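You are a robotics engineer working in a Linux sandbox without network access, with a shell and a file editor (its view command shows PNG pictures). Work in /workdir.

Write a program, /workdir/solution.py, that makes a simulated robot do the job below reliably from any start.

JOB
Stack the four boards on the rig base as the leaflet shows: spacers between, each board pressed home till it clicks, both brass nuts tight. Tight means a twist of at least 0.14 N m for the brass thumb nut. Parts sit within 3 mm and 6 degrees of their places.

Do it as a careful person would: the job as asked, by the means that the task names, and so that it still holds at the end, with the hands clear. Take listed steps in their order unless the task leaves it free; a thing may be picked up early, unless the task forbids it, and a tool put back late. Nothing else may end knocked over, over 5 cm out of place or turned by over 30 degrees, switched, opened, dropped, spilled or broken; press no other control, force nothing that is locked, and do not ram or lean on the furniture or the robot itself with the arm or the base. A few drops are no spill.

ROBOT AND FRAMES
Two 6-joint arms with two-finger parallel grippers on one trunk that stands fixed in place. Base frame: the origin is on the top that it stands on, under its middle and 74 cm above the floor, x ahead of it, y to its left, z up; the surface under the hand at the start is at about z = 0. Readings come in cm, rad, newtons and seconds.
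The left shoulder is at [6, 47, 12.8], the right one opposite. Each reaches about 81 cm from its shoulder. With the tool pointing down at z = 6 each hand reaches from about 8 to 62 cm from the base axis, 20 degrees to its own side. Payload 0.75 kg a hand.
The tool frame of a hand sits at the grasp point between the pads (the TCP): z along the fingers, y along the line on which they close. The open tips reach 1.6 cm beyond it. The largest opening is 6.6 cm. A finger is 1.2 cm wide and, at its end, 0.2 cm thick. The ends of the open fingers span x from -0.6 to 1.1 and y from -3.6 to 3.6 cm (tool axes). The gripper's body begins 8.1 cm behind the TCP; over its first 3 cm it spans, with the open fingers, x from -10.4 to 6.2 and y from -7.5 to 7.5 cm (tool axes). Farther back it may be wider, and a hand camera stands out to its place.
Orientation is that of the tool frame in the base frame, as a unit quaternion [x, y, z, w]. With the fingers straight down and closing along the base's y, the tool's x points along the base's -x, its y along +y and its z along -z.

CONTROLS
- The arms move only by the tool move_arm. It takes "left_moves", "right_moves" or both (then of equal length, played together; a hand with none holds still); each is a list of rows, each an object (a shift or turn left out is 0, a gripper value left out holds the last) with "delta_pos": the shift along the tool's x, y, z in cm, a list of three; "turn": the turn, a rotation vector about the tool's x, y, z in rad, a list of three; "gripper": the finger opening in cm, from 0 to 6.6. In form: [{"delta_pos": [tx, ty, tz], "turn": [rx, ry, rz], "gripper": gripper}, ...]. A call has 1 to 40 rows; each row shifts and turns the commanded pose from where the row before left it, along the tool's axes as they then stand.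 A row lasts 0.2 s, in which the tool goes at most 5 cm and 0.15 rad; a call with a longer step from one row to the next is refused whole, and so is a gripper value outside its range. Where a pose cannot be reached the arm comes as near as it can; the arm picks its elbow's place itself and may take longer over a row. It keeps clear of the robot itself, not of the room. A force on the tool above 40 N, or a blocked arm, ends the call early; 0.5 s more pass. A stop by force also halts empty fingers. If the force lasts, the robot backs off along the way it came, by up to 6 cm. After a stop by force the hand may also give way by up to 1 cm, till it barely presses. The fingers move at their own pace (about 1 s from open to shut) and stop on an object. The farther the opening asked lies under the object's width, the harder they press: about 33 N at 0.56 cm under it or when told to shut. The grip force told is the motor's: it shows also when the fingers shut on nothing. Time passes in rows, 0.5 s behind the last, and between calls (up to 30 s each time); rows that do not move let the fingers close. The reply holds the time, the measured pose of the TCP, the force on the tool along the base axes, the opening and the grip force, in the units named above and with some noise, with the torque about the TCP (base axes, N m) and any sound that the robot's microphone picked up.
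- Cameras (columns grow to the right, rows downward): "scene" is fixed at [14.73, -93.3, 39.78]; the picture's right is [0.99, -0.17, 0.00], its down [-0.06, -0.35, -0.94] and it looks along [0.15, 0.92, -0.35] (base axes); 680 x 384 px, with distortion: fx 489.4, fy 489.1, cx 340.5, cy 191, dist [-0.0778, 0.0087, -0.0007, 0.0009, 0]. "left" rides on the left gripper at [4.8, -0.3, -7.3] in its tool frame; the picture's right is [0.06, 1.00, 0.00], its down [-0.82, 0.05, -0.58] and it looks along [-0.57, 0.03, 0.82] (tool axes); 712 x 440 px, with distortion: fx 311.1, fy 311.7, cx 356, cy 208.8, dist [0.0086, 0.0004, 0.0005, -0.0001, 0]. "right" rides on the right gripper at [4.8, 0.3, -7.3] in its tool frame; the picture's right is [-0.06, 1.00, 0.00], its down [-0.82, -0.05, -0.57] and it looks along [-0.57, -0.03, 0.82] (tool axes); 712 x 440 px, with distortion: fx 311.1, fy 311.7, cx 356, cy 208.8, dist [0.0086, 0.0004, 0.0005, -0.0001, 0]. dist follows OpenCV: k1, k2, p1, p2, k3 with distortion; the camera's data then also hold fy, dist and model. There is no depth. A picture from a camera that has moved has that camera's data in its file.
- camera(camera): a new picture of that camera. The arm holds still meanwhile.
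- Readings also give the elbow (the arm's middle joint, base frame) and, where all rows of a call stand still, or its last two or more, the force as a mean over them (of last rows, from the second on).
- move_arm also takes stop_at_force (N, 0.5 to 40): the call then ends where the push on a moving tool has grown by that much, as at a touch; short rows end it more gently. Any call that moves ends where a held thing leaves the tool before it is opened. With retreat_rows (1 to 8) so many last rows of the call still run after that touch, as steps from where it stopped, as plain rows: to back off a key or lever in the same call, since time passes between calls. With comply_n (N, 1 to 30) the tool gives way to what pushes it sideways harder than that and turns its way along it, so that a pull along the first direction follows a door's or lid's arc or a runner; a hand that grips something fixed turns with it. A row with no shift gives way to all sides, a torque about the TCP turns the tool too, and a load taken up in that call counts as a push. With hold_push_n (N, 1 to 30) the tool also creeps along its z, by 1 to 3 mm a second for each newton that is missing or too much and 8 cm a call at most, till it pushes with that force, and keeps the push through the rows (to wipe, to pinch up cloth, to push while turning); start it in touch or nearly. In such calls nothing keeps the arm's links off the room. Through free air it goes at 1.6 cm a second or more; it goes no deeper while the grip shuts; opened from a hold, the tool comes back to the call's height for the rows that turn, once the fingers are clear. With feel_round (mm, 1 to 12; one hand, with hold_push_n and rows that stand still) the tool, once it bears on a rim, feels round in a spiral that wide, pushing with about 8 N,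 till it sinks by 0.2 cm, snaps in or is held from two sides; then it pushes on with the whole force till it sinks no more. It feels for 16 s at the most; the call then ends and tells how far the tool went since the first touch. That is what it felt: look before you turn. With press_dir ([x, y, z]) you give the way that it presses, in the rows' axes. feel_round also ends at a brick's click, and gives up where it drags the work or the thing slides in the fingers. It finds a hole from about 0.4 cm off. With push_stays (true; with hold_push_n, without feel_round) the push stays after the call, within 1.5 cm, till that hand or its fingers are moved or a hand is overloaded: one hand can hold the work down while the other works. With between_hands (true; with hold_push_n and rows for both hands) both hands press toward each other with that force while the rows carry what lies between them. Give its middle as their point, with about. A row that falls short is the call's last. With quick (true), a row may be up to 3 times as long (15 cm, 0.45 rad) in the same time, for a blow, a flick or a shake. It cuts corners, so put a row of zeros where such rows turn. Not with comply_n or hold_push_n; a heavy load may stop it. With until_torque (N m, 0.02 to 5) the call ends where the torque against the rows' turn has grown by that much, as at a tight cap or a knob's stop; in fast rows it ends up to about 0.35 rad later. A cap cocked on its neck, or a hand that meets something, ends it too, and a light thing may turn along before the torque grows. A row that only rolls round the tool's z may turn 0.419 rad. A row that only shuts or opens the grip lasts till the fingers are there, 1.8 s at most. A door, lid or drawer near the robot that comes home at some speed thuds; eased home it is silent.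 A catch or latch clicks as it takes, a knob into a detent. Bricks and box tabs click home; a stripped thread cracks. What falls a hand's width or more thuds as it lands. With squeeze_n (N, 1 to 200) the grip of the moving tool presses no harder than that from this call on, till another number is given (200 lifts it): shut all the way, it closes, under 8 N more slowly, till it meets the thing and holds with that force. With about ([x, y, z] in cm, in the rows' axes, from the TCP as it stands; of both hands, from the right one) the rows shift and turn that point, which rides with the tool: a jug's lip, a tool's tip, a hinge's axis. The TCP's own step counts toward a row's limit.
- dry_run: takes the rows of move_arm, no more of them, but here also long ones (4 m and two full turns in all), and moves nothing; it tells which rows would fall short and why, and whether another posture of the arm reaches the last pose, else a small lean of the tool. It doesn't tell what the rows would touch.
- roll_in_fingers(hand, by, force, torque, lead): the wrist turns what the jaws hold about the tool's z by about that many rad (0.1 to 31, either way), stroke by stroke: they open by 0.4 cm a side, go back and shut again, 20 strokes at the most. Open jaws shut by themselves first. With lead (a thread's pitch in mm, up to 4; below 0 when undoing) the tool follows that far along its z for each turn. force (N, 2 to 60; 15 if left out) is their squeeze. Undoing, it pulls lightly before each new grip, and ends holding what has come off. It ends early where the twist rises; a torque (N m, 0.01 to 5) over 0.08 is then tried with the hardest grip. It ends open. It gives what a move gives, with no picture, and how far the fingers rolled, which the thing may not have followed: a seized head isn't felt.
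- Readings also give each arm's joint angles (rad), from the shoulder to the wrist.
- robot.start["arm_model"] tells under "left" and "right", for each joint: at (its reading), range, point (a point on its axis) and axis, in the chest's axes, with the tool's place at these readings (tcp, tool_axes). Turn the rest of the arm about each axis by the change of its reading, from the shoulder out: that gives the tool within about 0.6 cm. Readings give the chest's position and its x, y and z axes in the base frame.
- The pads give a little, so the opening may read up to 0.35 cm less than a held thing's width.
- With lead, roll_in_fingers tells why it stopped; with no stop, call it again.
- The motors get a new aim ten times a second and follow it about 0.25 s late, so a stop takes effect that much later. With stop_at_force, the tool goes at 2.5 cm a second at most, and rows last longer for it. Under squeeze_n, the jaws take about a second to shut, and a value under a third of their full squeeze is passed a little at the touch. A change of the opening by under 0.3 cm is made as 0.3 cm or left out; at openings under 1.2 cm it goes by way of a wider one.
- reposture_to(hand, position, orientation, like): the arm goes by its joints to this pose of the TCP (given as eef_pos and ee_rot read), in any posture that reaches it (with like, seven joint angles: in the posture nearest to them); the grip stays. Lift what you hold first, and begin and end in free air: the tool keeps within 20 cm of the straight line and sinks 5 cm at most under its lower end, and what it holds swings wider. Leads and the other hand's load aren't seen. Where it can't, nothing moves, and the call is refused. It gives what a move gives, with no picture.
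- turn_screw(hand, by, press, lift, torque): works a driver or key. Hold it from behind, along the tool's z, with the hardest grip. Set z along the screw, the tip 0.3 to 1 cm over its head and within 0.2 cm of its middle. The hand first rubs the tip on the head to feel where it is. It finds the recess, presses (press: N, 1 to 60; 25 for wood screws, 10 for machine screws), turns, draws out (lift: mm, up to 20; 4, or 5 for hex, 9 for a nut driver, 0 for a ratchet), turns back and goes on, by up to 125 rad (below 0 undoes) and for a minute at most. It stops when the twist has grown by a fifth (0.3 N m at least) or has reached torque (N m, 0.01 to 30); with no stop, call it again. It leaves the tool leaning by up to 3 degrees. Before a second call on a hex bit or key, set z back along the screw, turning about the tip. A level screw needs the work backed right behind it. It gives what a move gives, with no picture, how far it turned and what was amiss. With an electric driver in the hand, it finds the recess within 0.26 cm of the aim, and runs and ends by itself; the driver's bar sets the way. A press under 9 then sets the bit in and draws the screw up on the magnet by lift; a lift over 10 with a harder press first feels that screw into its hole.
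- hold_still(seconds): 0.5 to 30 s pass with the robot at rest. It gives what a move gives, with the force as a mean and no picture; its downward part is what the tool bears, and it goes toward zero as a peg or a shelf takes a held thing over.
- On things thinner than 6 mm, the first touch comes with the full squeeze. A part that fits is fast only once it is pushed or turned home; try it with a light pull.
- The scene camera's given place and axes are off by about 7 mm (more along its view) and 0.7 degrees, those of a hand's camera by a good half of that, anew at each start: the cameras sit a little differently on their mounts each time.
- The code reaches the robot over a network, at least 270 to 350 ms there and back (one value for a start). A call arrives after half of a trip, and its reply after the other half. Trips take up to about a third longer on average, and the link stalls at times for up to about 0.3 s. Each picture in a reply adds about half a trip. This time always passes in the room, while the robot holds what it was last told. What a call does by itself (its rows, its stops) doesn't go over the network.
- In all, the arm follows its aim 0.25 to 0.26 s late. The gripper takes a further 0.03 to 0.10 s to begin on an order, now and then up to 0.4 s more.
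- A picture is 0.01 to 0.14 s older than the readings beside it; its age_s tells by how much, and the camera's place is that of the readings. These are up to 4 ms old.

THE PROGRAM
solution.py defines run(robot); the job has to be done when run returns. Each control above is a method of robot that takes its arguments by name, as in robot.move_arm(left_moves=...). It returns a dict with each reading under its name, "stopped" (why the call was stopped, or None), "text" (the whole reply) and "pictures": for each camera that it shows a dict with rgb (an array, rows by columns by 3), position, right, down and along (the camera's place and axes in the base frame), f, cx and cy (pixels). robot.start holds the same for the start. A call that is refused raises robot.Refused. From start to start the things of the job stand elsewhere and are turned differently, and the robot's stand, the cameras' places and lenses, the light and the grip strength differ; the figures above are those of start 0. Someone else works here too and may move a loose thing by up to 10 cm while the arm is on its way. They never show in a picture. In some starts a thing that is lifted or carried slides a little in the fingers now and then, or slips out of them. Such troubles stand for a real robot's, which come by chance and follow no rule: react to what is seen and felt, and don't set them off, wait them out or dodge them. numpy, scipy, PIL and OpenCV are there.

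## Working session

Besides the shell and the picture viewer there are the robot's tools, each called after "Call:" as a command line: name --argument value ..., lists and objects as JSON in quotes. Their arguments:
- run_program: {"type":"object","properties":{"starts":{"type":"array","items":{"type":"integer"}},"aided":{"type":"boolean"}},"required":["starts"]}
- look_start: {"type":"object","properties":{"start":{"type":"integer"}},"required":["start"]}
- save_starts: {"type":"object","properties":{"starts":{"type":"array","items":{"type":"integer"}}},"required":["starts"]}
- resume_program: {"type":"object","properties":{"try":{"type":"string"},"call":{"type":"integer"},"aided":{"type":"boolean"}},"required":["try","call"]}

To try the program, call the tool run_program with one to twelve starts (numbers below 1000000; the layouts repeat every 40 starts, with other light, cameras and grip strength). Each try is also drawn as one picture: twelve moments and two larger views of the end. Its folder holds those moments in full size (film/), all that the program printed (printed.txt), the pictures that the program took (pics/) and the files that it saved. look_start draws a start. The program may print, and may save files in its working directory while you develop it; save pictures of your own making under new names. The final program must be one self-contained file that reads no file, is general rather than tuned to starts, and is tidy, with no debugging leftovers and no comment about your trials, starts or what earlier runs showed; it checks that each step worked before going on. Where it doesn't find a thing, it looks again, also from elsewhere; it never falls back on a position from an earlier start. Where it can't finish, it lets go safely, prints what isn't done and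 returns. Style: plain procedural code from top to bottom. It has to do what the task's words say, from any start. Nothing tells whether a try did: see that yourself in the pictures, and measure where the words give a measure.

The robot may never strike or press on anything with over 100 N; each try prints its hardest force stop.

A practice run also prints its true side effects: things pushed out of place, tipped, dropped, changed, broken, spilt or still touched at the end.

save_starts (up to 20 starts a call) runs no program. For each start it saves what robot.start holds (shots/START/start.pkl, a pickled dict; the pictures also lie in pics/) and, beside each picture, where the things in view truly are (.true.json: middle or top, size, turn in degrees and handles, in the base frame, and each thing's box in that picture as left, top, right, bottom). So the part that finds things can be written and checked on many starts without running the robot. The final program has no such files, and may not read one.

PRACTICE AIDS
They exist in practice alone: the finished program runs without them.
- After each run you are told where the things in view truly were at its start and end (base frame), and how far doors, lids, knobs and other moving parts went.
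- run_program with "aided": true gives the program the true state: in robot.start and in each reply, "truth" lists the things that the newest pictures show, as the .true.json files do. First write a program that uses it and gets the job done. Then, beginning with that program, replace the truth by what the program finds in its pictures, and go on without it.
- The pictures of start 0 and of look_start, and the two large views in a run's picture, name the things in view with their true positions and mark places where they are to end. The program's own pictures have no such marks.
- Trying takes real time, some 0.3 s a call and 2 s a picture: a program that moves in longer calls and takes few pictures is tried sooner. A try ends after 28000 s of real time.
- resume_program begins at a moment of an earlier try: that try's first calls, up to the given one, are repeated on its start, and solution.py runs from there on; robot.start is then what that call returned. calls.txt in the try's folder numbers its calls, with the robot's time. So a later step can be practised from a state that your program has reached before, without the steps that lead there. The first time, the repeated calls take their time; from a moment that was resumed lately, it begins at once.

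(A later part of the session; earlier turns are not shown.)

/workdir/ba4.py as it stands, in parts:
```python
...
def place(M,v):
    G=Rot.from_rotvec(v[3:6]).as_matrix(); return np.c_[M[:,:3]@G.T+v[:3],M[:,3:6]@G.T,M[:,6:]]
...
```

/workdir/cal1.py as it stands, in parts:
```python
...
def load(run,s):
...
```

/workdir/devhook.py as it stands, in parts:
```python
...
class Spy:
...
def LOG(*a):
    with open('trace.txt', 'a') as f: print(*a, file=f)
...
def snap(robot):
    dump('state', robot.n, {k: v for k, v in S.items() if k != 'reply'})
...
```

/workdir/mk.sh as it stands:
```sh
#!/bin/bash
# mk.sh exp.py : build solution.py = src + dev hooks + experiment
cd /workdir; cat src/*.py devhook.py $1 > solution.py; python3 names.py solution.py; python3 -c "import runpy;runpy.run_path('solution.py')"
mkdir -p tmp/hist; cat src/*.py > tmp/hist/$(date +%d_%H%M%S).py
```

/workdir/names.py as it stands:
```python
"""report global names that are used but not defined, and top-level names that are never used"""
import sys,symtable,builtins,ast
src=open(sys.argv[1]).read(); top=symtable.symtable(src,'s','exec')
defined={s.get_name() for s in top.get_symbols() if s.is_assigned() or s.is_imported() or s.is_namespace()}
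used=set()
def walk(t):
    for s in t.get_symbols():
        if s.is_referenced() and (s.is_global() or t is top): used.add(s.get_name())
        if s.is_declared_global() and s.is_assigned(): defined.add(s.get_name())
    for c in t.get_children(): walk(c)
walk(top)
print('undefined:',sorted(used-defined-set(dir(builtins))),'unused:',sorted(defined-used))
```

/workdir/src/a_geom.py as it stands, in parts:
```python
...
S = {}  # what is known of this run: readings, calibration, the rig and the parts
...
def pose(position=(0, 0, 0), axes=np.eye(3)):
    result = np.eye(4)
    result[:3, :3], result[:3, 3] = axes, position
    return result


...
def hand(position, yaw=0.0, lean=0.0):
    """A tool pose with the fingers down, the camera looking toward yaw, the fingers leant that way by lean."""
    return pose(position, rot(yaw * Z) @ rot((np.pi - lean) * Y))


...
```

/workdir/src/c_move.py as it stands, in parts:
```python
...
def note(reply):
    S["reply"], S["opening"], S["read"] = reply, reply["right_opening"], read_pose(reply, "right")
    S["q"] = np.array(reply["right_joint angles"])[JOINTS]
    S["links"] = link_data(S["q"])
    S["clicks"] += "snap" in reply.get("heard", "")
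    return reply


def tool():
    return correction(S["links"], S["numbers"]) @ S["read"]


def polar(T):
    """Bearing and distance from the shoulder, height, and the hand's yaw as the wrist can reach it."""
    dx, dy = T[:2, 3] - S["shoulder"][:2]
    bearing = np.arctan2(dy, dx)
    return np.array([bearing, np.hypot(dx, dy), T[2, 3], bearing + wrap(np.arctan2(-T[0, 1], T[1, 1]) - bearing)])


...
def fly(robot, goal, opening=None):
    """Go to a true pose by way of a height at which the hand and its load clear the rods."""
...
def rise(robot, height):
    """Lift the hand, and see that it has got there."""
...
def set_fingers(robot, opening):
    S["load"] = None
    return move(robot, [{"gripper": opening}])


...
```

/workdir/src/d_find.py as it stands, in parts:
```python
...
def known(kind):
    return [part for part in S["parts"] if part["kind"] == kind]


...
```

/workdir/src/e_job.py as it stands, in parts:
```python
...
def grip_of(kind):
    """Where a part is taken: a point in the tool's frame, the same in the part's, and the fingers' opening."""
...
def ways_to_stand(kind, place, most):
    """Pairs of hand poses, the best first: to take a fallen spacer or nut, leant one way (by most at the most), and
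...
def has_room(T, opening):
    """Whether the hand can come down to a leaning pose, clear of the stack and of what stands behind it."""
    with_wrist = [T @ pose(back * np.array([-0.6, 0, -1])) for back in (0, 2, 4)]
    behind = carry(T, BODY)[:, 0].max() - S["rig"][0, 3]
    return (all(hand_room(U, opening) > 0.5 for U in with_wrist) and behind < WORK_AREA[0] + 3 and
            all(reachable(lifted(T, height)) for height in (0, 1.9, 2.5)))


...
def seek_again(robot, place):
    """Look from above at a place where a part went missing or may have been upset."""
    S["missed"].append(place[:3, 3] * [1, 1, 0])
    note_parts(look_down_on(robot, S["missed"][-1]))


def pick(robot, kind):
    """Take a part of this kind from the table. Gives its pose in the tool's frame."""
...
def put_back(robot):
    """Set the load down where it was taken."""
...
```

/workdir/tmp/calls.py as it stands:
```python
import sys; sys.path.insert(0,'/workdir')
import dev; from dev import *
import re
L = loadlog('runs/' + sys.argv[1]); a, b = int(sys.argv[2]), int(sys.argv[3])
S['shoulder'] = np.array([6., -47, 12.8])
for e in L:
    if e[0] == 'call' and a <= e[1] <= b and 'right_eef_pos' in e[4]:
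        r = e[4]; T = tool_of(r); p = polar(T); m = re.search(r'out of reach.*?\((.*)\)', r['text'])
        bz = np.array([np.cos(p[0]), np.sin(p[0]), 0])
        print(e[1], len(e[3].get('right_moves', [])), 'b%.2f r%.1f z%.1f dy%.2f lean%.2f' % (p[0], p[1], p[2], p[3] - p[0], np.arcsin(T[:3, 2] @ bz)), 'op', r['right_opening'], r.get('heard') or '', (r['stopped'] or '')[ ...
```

Call:
resume_program --try "063_start4418" --call 265 --aided true

```text
start 4418: the program ran to its end; ended at 693 s after 116 calls; force stops 0; side effects: none; picture: runs/065_start4418/film.png
truly, at the start (base frame, cm): nylon spacer middle [20.7, -22.0, 0.8], turned -64.0 degrees; nylon spacer middle [19.9, -34.2, 0.8], turned -122.0 degrees; nylon spacer middle [14.9, -20.8, 0.8], turned 165.0 degrees; nylon spacer middle [20.6, -38.1, 0.8], turned -58.0 degrees; nylon spacer middle [17.0, -8.0, 0.8], turned -21.0 degrees; nylon spacer middle [16.0, -39.5, 0.8], turned -78.0 degrees; nylon spacer middle [16.2, -12.7, 0.8], turned -111.0 degrees; nylon spacer middle [34.7, -53.4, 0.8], turned -51.0 degrees; green rig board middle [37.7, -42.1, 1.1], turned -77.0 degrees; red rig board middle [28.2, -7.8, 1.1], turned -76.0 degrees; blue rig board middle [28.3, -41.5, 1.1], turned -99.0 degrees; white rig board middle [38.8, -10.8, 1.1], turned -92.0 degrees; brass thumb nut middle [16.8, -27.7, 0.9], turned -100.0 degrees; brass thumb nut middle [20.9, -29.4, 0.9], turned -90.0 degrees; thumb nut middle [23.0, 31.2, 11.4], turned -90.0 degrees; leaflet middle [57.0, -32.4, 13.3], turned -84.0 degrees
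truly, at the end (base frame, cm): nylon spacer middle [29.9, -22.8, 7.7], turned -134.0 degrees; nylon spacer middle [29.8, -31.2, 7.7], turned -136.0 degrees; green rig board middle [30.5, -27.0, 3.5], turned -90.0 degrees; red rig board middle [30.5, -27.0, 5.2], turned -90.0 degrees; blue rig board middle [30.5, -27.0, 6.9], turned -90.0 degrees; white rig board middle [38.8, -10.8, 1.1], turned -92.0 degrees; brass thumb nut middle [16.8, -27.7, 0.9], turned -100.0 degrees; brass thumb nut middle [20.9, -29.4, 0.9], turned -90.0 degrees; rig base middle [30.5, -27.0, 4.8], turned -90.0 degrees; thumb nut middle [23.0, 31.2, 11.4], turned -90.0 degrees; leaflet middle [57.0, -32.4, 13.3], turned -84.0 degrees; processor card middle [23.0, 28.2, 6.6], turned -90.0 degrees; card stand middle [22.0, 39.0, 2.2], turned -90.0 degrees; cage lid middle [23.0, 24.0, 11.5], turned -90.0 degrees; new card middle [23.0, 25.4, 6.6], turned -90.0 degrees; red tray middle [23.3, 6.4, 1.3], turned -90.0 degrees
```

```bash
cd /workdir && cp tmp/final_057.py solution.py; cut -c1-140 runs/065_start4418/trace.txt | grep -v "^ *[0-9]* rig" | tail -n +8 | head -40; python3 tmp/calls.py 065_start4418 266 500 | grep -i "row\|force\|thud" | cut -c1-120 | tail -n 12
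```

```text
   291 spacer 12
291 put_on spacer 1 t 516.9
341 stand_up spacer t 616.4
   343 fallen [(array([ 10.33, -32.69,   0.56]), array([ 0.77, -0.64,  0.  ]), np.float64(0.92))]
   363 round 0.95 38 [ 0.01 -0.03 -0.  ]
   370 load 0.90 28 [ 0.9  0.8  0.2  0.1 -0.3  0. ]
   375 aligned [ 1.1 -0.   0.6 -0.   0.  -0.4] F [-6.0, -4.7, -2.1] Tz -0.06
   376 down [-0.5  0.7  5.9  0.2 -0.1  0.3] F [1.7, 1.8, 3.6] Tz 0.15
   377 seated [-0.1 -0.1 -0.7  0.1  0.1 -0.1] F [1.9, -0.1, 2.8] Tz -0.03
   381 spacer 12
275 2 b0.66 r13.5 z3.6 dy0.42 lean-0.45 op 2.53   row 1: the arm would meet the robot's body; short by 0.5 cm and 0.017 
351 3 b1.27 r15.1 z2.5 dy-1.94 lean-0.21 op 3.0   row 2: the arm would meet the robot's body; short by 0.8 cm and 0.017 
352 2 b1.27 r15.1 z2.5 dy-1.94 lean-0.21 op 3.0   row 1: the arm would meet the robot's body; short by 0.6 cm and 0.017 
```

```bash
cd /workdir && cat > exp/e25.py <<'EOF'

def run(robot):
    global ROBOT
    start = robot.start
    robot = ROBOT = Spy(robot); robot.n = 403
    S.update(pickle.load(open('/workdir/tmp/S4090.pkl', 'rb'))); S.update(load=None, clicks=0, parts=[], missed=[np.array([25.2, -21.7, 0])])
    note(start); S['aim'] = S['q'].copy()
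    rng = np.random.default_rng(5); DROPS = 6
    def odd(): return [(t['centre'], t['tilt']) for t in robot.truth or [] if 'brass' in t['name'] and t['centre'][2] < 5]
    _tip = tip_up
    def logged(robot, kind, place, lean):
        W = list(ways_to_stand(kind, place, lean)); o = grip_of(kind)[2] + 0.5
        k = next((k for k, (g, r) in enumerate(W) if has_room(g, o) and has_room(r, o)), None)
        LOG(robot.n, '   way', '#' if k is None else 't' if k < len(W) - 40 else 'erdd'[(k - len(W) + 40) // 10], place[:3, 3], place[:3, 2])
        return _tip(robot, kind, place, lean)
    globals()['tip_up'] = logged
    try:
        for k in range(DROPS + 1):
            n0 = robot.n
            try: held = pick(robot, 'nut')
            except Lost:
                at = tool(); set_fingers(robot, 3.8); rise(robot, 2); seek_again(robot, at); LOG('== slipped', odd()); continue
            LOG(robot.n, '== PICKED after', robot.n - n0)
            if k == DROPS: put_back(robot); break
            while True:
                off = [rng.uniform(-8.5, -6.5), rng.uniform(-6, 6)] if k % 2 == 0 else [rng.uniform(-4, 3), rng.choice([-1, 1]) * rng.uniform(8.8, 10)]
                p = S['rig'][:3, 3] + [*off, rng.uniform(3.2, 4)]
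                goal = hand(p, polar(pose(p))[0] + rng.uniform(-2.5, 2.5), rng.choice([-1, 1]) * rng.uniform(0.6, 0.9))
                if has_room(goal, 4.0): break
            fly(robot, goal); set_fingers(robot, 3.8); rise(robot, 3)
            seek_again(robot, pose(p + [*rng.uniform(-3, 3, 2), 0])); S['missed'] = S['missed'][-1:]
            LOG(robot.n, '== DROPPED from', p, odd(), 'known', len(known('nut')))
    except Exception: LOG('== FAIL', traceback.format_exc()[-170:].strip(), odd())
    snap(robot)
EOF
./mk.sh exp/e25.py
```

```text
undefined: [] unused: ['copy', 'own', 'restore', 'time']
```

Call:
resume_program --try "058_start4090" --call 403 --aided true

```text
start 4090: the program ran to its end; ended at 1165 s after 206 calls; force stops 0; side effects: none; picture: runs/066_start4090/film.png
truly, at the start (base frame, cm): nylon spacer middle [21.6, -19.0, 0.8], turned -91.0 degrees; nylon spacer middle [26.1, -26.7, 0.8], turned -92.0 degrees; nylon spacer middle [22.2, -9.7, 0.8], turned -75.0 degrees; nylon spacer middle [27.6, -32.7, 0.8], turned -108.0 degrees; nylon spacer middle [13.7, -14.3, 0.8], turned -80.0 degrees; nylon spacer middle [30.2, -45.1, 0.8], turned -111.0 degrees; nylon spacer middle [15.7, -3.6, 0.8], turned -55.0 degrees; nylon spacer middle [24.3, -39.0, 0.8], turned -99.0 degrees; green rig board middle [44.6, -37.5, 1.1], turned -93.0 degrees; red rig board middle [32.1, -5.6, 1.1], turned -94.0 degrees; blue rig board middle [36.2, -37.5, 1.1], turned -78.0 degrees; white rig board middle [42.6, -4.9, 1.1], turned -104.0 degrees; brass thumb nut middle [21.7, -26.5, 0.9], turned -112.0 degrees; brass thumb nut middle [25.2, -21.7, 0.9], turned -76.0 degrees; thumb nut middle [28.0, 36.2, 11.4], turned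 -90.0 degrees; processor card middle [28.0, 33.2, 6.6], turned -90.0 degrees
truly, at the end (base frame, cm): nylon spacer middle [35.0, -17.8, 6.0], turned -151.0 degrees; nylon spacer middle [34.9, -17.8, 4.3], turned -114.0 degrees; nylon spacer middle [34.9, -17.8, 2.6], turned -141.0 degrees; nylon spacer middle [35.0, -26.2, 7.7], turned -156.0 degrees; nylon spacer middle [34.9, -17.7, 7.7], turned -134.0 degrees; green rig board middle [35.6, -22.0, 3.5], turned -90.0 degrees; red rig board middle [35.6, -22.0, 5.2], turned -90.0 degrees; blue rig board middle [35.6, -22.0, 6.9], turned -90.0 degrees; white rig board middle [35.6, -22.0, 8.6], turned -90.0 degrees; brass thumb nut middle [35.0, -26.2, 9.5], turned -165.0 degrees; brass thumb nut middle [24.7, -13.8, 1.2], turned 160.0 degrees; rig base middle [35.6, -22.0, 4.8], turned -90.0 degrees; thumb nut middle [28.0, 36.2, 11.4], turned -90.0 degrees; processor card middle [28.0, 33.2, 6.6], turned -90.0 degrees; card stand middle [27.0, 44.0, 2.2], turned -90.0 degrees; cage lid middle [28.0, 29.0, 11.5], turned -90.0 degrees
```

```bash
cd /workdir && cp tmp/final_057.py solution.py; grep -E '==|way|!|MISSED' runs/066_start4090/trace.txt | cut -c1-150 | head -60
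```

```text
407    way r [ 27.98 -19.87   1.18] [ 0.98 -0.17  0.  ]
422    way t [ 20.75 -21.82   1.18] [ 0.98 -0.17  0.  ]
443 == PICKED after 40
448 == DROPPED from [ 28.78 -17.99   3.61] [([29.0, -17.9, 1.0], 52)] known 0
452    way t [ 28.87 -17.55   1.21] [-0.68  0.39  0.61]
475 == PICKED after 27
480 == DROPPED from [ 32.01 -31.68   3.72] [([30.7, -30.5, 1.0], 52)] known 0
484    way e [ 31.08 -30.37   1.21] [ 0.51 -0.6   0.61]
498    way t [ 20.71 -21.74   1.21] [ 0.6  -0.51  0.61]
519 == PICKED after 39
524 == DROPPED from [ 27.71 -17.13   3.25] [([28.0, -18.0, 1.0], 52)] known 0
528    way e [ 27.97 -17.53   1.21] [-0.14  0.78  0.61]
  ! 534 move_arm None stopped in row 3 (right hand): the held thing left the tool; the commanded pose is now the measured one 0.0
599    way r [ 29.66 -17.24   1.18] [ 0.77 -0.64  0.  ]
  ! 609 move_arm None stopped in row 3 (right hand): the held thing left the tool; the commanded pose is now the measured one 0.0
== FAIL ^^^^^^^^^^^^^^^^^^^^^^^^^^^^^
    raise Failed("the arm was stopped on its way")
<run_path>.Failed: the arm was stopped on its way [([24.7, -13.8, 1.2], 90)]
```

```bash
cd /workdir && ls src && wc -l src/*.py && cat final.sh && cat mk.sh && grep -n "stopped" src/*.py
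```

```text
a_geom.py
b_edges.py
c_move.py
d_find.py
e_job.py
f_run.py
  153 src/a_geom.py
  157 src/b_edges.py
  391 src/c_move.py
  192 src/d_find.py
  291 src/e_job.py
  287 src/f_run.py
 1471 total
#!/bin/bash
# final.sh : build solution.py from src without the development traces
cd /workdir; cat src/*.py | grep -v '^ *trace(' > solution.py; python3 names.py solution.py; python3 -c "import runpy;runpy.run_path('solution.py')"
grep -c trace solution.py; wc -l solution.py; cp solution.py tmp/hist/final_$(date +%d_%H%M%S).py
#!/bin/bash
# mk.sh exp.py : build solution.py = src + dev hooks + experiment
cd /workdir; cat src/*.py devhook.py $1 > solution.py; python3 names.py solution.py; python3 -c "import runpy;runpy.run_path('solution.py')"
mkdir -p tmp/hist; cat src/*.py > tmp/hist/$(date +%d_%H%M%S).py
src/c_move.py:98:    if reply["stopped"]:  # the command is now the measured pose, below which the arm sags
src/c_move.py:126:        if reply["stopped"] or "out of reach" in reply["text"]:
src/c_move.py:145:        if S["reply"]["stopped"]:  # it has met something, and would meet it again
src/c_move.py:151:    raise Failed("the arm was stopped on its way")
src/c_move.py:164:    if not reply["stopped"]:
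src/c_move.py:173:        if np.hypot(*miss[:2]) < within + 0.015 * k and abs(miss[2]) < 0.2 or creep(robot, goal)["stopped"]:
src/e_job.py:168:    if S["reply"]["stopped"]:
src/f_run.py:51:        if not reply["stopped"]:  # only a stop brings the command back from the search to where the hand is
src/f_run.py:201:            if not move(robot, roll_rows(SWING, 0.16), until_torque=SNUG, hold_push_n=NUT_PUSH)["stopped"]:
```

```bash
cd /workdir && cat src/a_geom.py src/b_*.py
```

```text
"""Stack four boards with spacers on the rig base and tighten the two brass nuts (right arm, hand camera).

Lengths are in cm. Poses are 4 x 4 matrices. A "read" pose is what the motors report; a "true" pose is
that reading corrected by the calibration, which the program fits to its pictures of the rig.
"""
from itertools import product

import cv2
import numpy as np
from scipy.optimize import least_squares
from scipy.spatial.transform import Rotation

# The parts. Their own x points from the short header to the long one, y along the board, z up.
ORDER = ["green", "red", "blue", "white"]
RODS = {-1: "on the right rod", 1: "on the left rod", 0: "board"}
PLATE_HALF, PLATE_TOP = (4.6, 6.9), 1.2
RIG_HALF, RIG_TOP = (3.4, 5.8), 1.96
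SCREW_AT, SCREW_R = (2.945, 5.345, 2.03), 0.226
HOLE_X, HOLE_Y, HOLE_R, RING_R = -0.6, 4.2, 0.285, 0.525
ROD_TOP, THREAD_TOP = 9.6, 9.05
BOARD_HALF, BOARD_THICK, BOARD_LYING, HEADER_HIGH = (2.8, 5.0), 0.16, 1.26, 1.05
# The x and the fingers' opening at which their tips bear on flat places of each board, and on its two headers.
PRESS_AT = {"green": (0.3, 0), "red": (-0.1, 1.7), "blue": (0.15, 1.9), "white": (0, 0), "headers": (-0.05, 4.85)}
# Radius in all, of the top face and of the bore; height; where the widest part begins; its tilts at rest.
ROUND = {"spacer": dict(r=0.6, face=0.6, bore=0.26, high=1.5, hem=0.0, tilts=[0, np.pi / 2]),
         "nut": dict(r=1.27, face=1.24, bore=0.27, high=1.7, hem=0.78, tilts=[0, 0.91, np.pi / 2, np.pi])}
COLLAR_R = 0.5
LEVEL = ROUND["spacer"]["high"] + BOARD_THICK
WORK_AREA = (12.0, 30.0)  # how far behind and beside the rig parts are sought: the leaflet and more stand beyond

# The hand and the arm.
TIP, OPEN = 1.6, 6.6
SLID_OUT = TIP - 0.25  # a board whose face lies farther down the fingers hangs by its headers alone
# In the tool's frame: the hull of a finger, and the TCP with the corners of the gripper's body.
FINGER = np.array([[0.92, 0, 1.53], [0.92, 0.16, 1.53], [-0.09, 0, 1.53], [2.23, 3.52, -5.5], [-2.9, 0.7, -5.5]])
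BODY = np.array([[0, 0, 0], [3.7, -7.4, -5], [3.7, 0, -5], [3.7, 7.4, -5], [6.2, 0, -8], [-10.4, 0, -10]])
FOOT_R, FOOT_TOP, SHOULDER_R, MAST_R = 11.2, 10.0, 18.0, 5.0
SAFE = 14.0  # at this height the hand and its load clear the rods
JOINTS = [0, 1, 3, 4, 5, 6]
FRICTION = np.array([5, 10, 8, 2, 3, 5]) / 1000  # how far each joint trails its command, in rad
# How large the calibration's numbers may be: joint offsets, the camera's shift and turn on its mount, joint sag.
NUMBER_SPREAD = np.r_[1e-6, 0.012, 0.012, [0.035] * 3, [0.4] * 3, [0.008] * 3, 1e-6, 0.005, 0.005, 0.04, 0.03, 1e-6]
X, Y, Z = np.eye(3)
# Places on the table at which the camera is aimed when it seeks things.
TABLE = [np.array([x, y, 0.0]) for x, y in [
    (19, -24), (19, -10), (16, -34), (27, -36), (27, -4), (37, -34), (38, -6), (19, -45),
    (9, -34), (15, 0), (10, -20), (30, -50), (25, 8), (36, 6), (44, -46), (17, -54),
    (44, -20), (25, -44), (25, -55), (47, -5), (48, -35), (28, -26), (36, -14), (38, -45)]]
# Views of the rig for the calibration: the hand's height, yaw and lean.
RIG_VIEWS = [(15, 0, 0), (14, 0.1, 0.45), (14, -0.8, 0.2), (14, -1.6, 0.4), (14, -1.6, -0.2), (14, 0, -0.4),
             (14, 0.8, 0), (14, 1.6, 0.5), (14, 1.6, -0.1), (14, 2.6, 0), (14, 1.6, -0.5), (26, 0.8, -0.1)]

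# Turning a nut: the hand's height over its underside, the push on it in N, and the wrist's swing each way.
NUT_GRIP, NUT_PUSH, SWING = 2.4, 6, 2.85
SNUG, TIGHT = 0.09, 0.17  # twists in N m beyond the wrist's friction

S = {}  # what is known of this run: readings, calibration, the rig and the parts


class Failed(Exception):
    """A step that could not be done."""


class Lost(Exception):
    """The part that the hand held has left it."""


# ---------------------------------------------------------------- poses

def rot(vector):
    return cv2.Rodrigues(np.array(vector, float))[0]


def rotvec(matrix):
    skew = np.array([matrix[2, 1] - matrix[1, 2], matrix[0, 2] - matrix[2, 0], matrix[1, 0] - matrix[0, 1]]) / 2
    sine, cosine = np.linalg.norm(skew), (np.trace(matrix) - 1) / 2
    if cosine < -0.99:
        return cv2.Rodrigues(np.ascontiguousarray(matrix))[0].ravel()
    return skew * (np.arctan2(sine, cosine) / sine if sine > 1e-12 else 1.0)


def pose(position=(0, 0, 0), axes=np.eye(3)):
    result = np.eye(4)
    result[:3, :3], result[:3, 3] = axes, position
    return result


def inverse(T):
    return pose(-T[:3, :3].T @ T[:3, 3], T[:3, :3].T)


def carry(T, points):
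    return np.asarray(points, float) @ T[:3, :3].T + T[:3, 3]


def nudge(T, step):
    """T shifted by step[:3] and turned about its own origin by step[3:], both along the outer axes."""
    return pose(T[:3, 3] + step[:3], rot(step[3:]) @ T[:3, :3])


def gap(goal, T):
    """The step by which nudge takes T to goal."""
    return np.r_[goal[:3, 3] - T[:3, 3], rotvec(goal[:3, :3] @ T[:3, :3].T)]


def lifted(T, height):
    return pose(T[:3, 3] + height * Z, T[:3, :3])


def flat(x, y, yaw, z=0.0):
    return pose([x, y, z], rot(yaw * Z))


def yaw_of(T):
    return np.arctan2(T[1, 0], T[0, 0])


def wrap(angle):
    return (angle + np.pi) % (2 * np.pi) - np.pi


def hand(position, yaw=0.0, lean=0.0):
    """A tool pose with the fingers down, the camera looking toward yaw, the fingers leant that way by lean."""
    return pose(position, rot(yaw * Z) @ rot((np.pi - lean) * Y))


# ---------------------------------------------------------------- the arm's model

def chain(q):
    """The joints' axes and points, and the read tool pose, at the six joint angles q."""
    model, T, axes, points = S["arm"], S["chest"], [], []
    for j, angle in zip(JOINTS, q):
        axis, point = np.array(model["axis"][j]) / np.linalg.norm(model["axis"][j]), np.array(model["point"][j])
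        axes.append(T[:3, :3] @ axis)
        points.append(carry(T, point))
        turn = rot(axis * (angle - model["at"][j]))
        T = T @ pose(point - turn @ point, turn)
    u, _, vt = np.linalg.svd(np.array(model["tool_axes"]).T)
    return np.array(axes), np.array(points), T @ pose(model["tcp"], u @ vt)


def jacobian(q):
    axes, points, tool = chain(q)
    return np.vstack([np.cross(axes, tool[:3, 3] - points).T, axes.T])


def link_data(q):
    """The joints' axes and points, and a measure of the torque that the arm's weight puts on each."""
    axes, points, tool = chain(q)
    masses = [(points[2], 0.7, 2), (points[3], 0.6, 3), (carry(tool, [-0.7, 0, -12]), 1.0, 6)]
    load = [sum(mass * np.cross(place - points[j], -Z) @ axes[j] for place, mass, joints in masses if j < joints)
            for j in range(6)]
    return axes, points, np.array(load) / 50


# ---------------------------------------------------------------- pictures and outlines

def project(view, camera, points):
    local = carry(inverse(camera), points)
    depth = np.maximum(local[..., 2], 0.5)
    x, y = local[..., 0] / depth, local[..., 1] / depth
    k1, k2, p1, p2, k3 = view["dist"]
    r2 = np.minimum(x * x + y * y, 9.0)
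    gain = 1 + r2 * (k1 + r2 * (k2 + r2 * k3))
    return np.stack([view["f"] * (x * gain + 2 * p1 * x * y + p2 * (r2 + 2 * x * x)) + view["cx"],
                     view["fy"] * (y * gain + p1 * (r2 + 2 * y * y) + 2 * p2 * x * y) + view["cy"]], -1)


def sample(image, pixels, method=cv2.INTER_LINEAR):
    pixels = np.atleast_2d(pixels).astype(np.float32)
    pixels = pixels[None] if pixels.ndim == 2 else pixels
    return cv2.remap(image, pixels[..., 0], pixels[..., 1], method)


def is_clear(view, pixels):
    return sample(view["clear"], pixels, cv2.INTER_NEAREST) > 0


# An outline has one row for each edge point: place, direction along the edge, direction outward,
# the colour mix that falls outward (zeros: any change of colour), and how far lower the edge shows where
# its side faces the camera.

def side(a, b, outward, mix, count, drop=0.0):
    a, b = np.array(a, float), np.array(b, float)
    rest = np.r_[(b - a) / np.linalg.norm(b - a), outward, mix, drop]
    return np.c_[np.linspace(a, b, count), np.tile(rest, (count, 1))]


def rectangle(half, z, mix, drop=0.0):
    (hx, hy), sides = half, []
    for s in (-1, 1):
        sides.append(side([s * hx, 0.4 - hy, z], [s * hx, hy - 0.4, z], s * X, mix, 28, drop))
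        sides.append(side([0.4 - hx, s * hy, z], [hx - 0.4, s * hy, z], s * Y, mix, 18, drop))
    return np.vstack(sides)


def circle(centre, radius, mix, count):
    angle = np.arange(count) * 2 * np.pi / count
    outward = np.c_[np.cos(angle), np.sin(angle), 0 * angle]
    return np.c_[centre + radius * outward, np.cross(Z, outward), outward, np.tile(np.r_[mix, 0], (count, 1))]


GREY = np.ones(3) / 3
COLOUR_MIX = {"green": [-0.7, 0.7, 0], "red": [0.7, -0.7, 0], "blue": [-0.7, 0, 0.7], "white": GREY}
ROUND_MIX = {"spacer": [0, 0, 1], "nut": [0.4, 0.4, -1]}
RING_MIX = {"green": [0.8, 0.2, 0], "red": [0, 0.8, 0.2], "blue": [0.7, 0.3, -0.3], "white": [0.5, 0.5, -1.2]}


def rig_outline(plate=True):
    screws = [circle(np.multiply(SCREW_AT, [sx, sy, 1]), SCREW_R, GREY, 10) for sx in (-1, 1) for sy in (-1, 1)]
    frame = [rectangle(PLATE_HALF, PLATE_TOP, GREY, 0.09)] if plate else []
    return np.vstack([rectangle(RIG_HALF, RIG_TOP, -GREY, 0.07)] + frame + screws)


def board_outline(colour):
    edge = rectangle(BOARD_HALF, 0, COLOUR_MIX[colour], 0.025)
    beside_header = (np.abs(edge[:, 6]) > 0.5) & (np.abs(edge[:, 1]) < np.where(edge[:, 0] > 0, 2.8, 1.5))
    rings = [circle([HOLE_X, s * HOLE_Y, 0], RING_R, RING_MIX[colour], 20) for s in (-1, 1)]
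    holes = [circle([HOLE_X, s * HOLE_Y, 0], HOLE_R, -GREY, 10) for s in (-1, 1)]
    return np.vstack([edge[~beside_header]] + rings + holes)


def round_outline(kind):
    top = ROUND[kind]["high"] * Z
    return np.vstack([circle(top, ROUND[kind]["face"], np.zeros(3), 36), circle(top, ROUND[kind]["bore"], -GREY, 12)])


def contour(kind, eye):
    """The contour and the bore of a spacer or nut, as a camera at eye sees them."""
    size, mix, edges, steep = ROUND[kind], ROUND_MIX[kind], [], eye[2] / np.linalg.norm(eye)
    for s, z in ((-1, size["hem"]), (1, size["high"])):
        rim, flank = circle(z * Z, size["r"], mix, 28), s * np.cross(Z, eye) / np.hypot(*eye[:2])
        edges.append(rim[(rim[:, 6:8] @ eye[:2] > size["r"]) != (s * (eye[2] - z) > 0)])
        if np.hypot(*eye[:2]) > 0.5 * abs(eye[2]):
            wall = size["r"] * flank
            edges.append(side(wall + (size["hem"] + 0.15) * Z, wall + (size["high"] - 0.15) * Z, flank, mix, 7))
        if s * steep > 0.4:
            edges.append(circle(max(s, 0) * z * Z, size["bore"], -GREY, 12))
        elif s > 0 and kind == "nut" and steep > -0.7:
            edges.append(side(0.4 * flank, -0.4 * flank, -Z, mix, 6))
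            edges += [side(COLLAR_R * out + 0.1 * Z, COLLAR_R * out + 0.5 * Z, out, mix, 4) for out in (-flank, flank)]
    return np.vstack(edges)


def find_edges(view, camera, outline, place, reach):
    """Seek each outline point across its edge. Gives the points (in the outline's frame), their pixels,
    the edges' normals in the picture, and how many points were in view."""
    points = outline[:, :3].copy()
    facing = ((carry(inverse(place), camera[:3, 3]) - points) * outline[:, 6:9]).sum(1) > 0
    points[:, 2] -= facing * outline[:, 12]
    eye = inverse(place) @ camera
    pixel = project(view, eye, points)
    along = project(view, eye, points + 0.01 * outline[:, 3:6]) - pixel
    along /= np.linalg.norm(along, axis=1)[:, None] + 1e-12
    normal = along[:, ::-1] * [1, -1]
    normal *= np.sign((normal * (project(view, eye, points + 0.01 * outline[:, 6:9]) - pixel)).sum(1))[:, None]
    offsets = np.arange(-reach - 1, reach + 1.01, 0.25)
    track = pixel[:, None] + normal[:, None] * offsets[:, None]
    profile = sum(sample(view["rgb"], track + k * along[:, None], cv2.INTER_CUBIC) for k in (-1, 0, 1)) / 3
    change, mix = profile[:, :-6] - profile[:, 6:], outline[:, None, 9:12]
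    fall = np.where(mix.any(2), (change * mix).sum(2), np.linalg.norm(change, axis=2))
    best = fall[:, 1:-1].argmax(1) + 1
    before, peak, after = (fall[np.arange(len(fall)), best + k] for k in (-1, 0, 1))
    offset = offsets[best + 3] + 0.25 * np.clip((before - after) / (2 * (before - 2 * peak + after) - 1e-6), -1, 1)
    found = pixel + normal * offset[:, None]
    in_view = is_clear(view, pixel)[0]
    good = in_view & is_clear(view, found)[0] & (peak > 7) & (peak >= np.maximum(before, after))
    return points[good], found[good], normal[good], in_view.sum()


def fit_outline(view, camera, outline, place, slack, reaches):
    """Move an outline from place till it lies on the picture's edges; slack tells how far (cm, rad) it may
    go along and about each axis. Gives its pose, the share of its visible points that fit, their number, and
    the root of the information that the picture holds on a nudge of that pose."""
    slack = np.r_[np.maximum(slack, 1e-5), 0.3]
    state = np.zeros(7)  # the nudge, and by how many pixels bright areas bleed outward
    for reach in reaches:
        points, found, normal, in_view = find_edges(view, camera, outline, nudge(place, state[:6]), reach)
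        if len(points) < 8:
            return place, 0.0, 0, np.zeros((6, 6))
        bleed = edge_signs(outline, points)

        def misses(step):
            moved = carry(nudge(place, step[:6]), points)
            return ((project(view, camera, moved) - found) * normal).sum(1) + bleed * step[6]

        for _ in range(4):
            miss = misses(state)
            slope = np.stack([(misses(state + 1e-4 * e) - miss) / 1e-4 for e in np.eye(7)], 1)
            weight = 1 / (1 + (miss / (0.1 + reach / 5)) ** 2) ** 2 / 0.5 ** 2
            normal_matrix = slope.T @ (slope * weight[:, None])
            pull = slope.T @ (miss * weight) + state / slack ** 2
            state = state - np.linalg.solve(normal_matrix + np.diag(slack ** -2), pull)
    fitting = int((np.abs(misses(state)) < max(0.8, 0.4 * reaches[-1])).sum())
    normal_matrix[6, 6] += slack[6] ** -2
    information = normal_matrix[:6, :6] - np.outer(normal_matrix[:6, 6], normal_matrix[6, :6]) / normal_matrix[6, 6]
    values, vectors = np.linalg.eigh(information)
    return nudge(place, state[:6]), fitting / max(in_view, 1), fitting, (vectors * np.sqrt(np.maximum(values, 0))).T


def edge_signs(outline, points):
    nearest = np.abs(points[:, None, :2] - outline[None, :, :2]).sum(2).argmin(1)
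    return np.clip(outline[nearest, 9:12].sum(1), -1, 1)


def fit_contour(view, kind, place, slack):
    """Fit a spacer or nut that is within a few millimetres of place, as finely as its distance allows."""
    eye = carry(inverse(place), view["camera"][:3, 3])
    reaches = np.array([0.35, 0.25, 0.18, 0.15]) * max(view["f"] / np.linalg.norm(eye), 12)
    return fit_outline(view, view["camera"], contour(kind, eye), place, slack, reaches)
```

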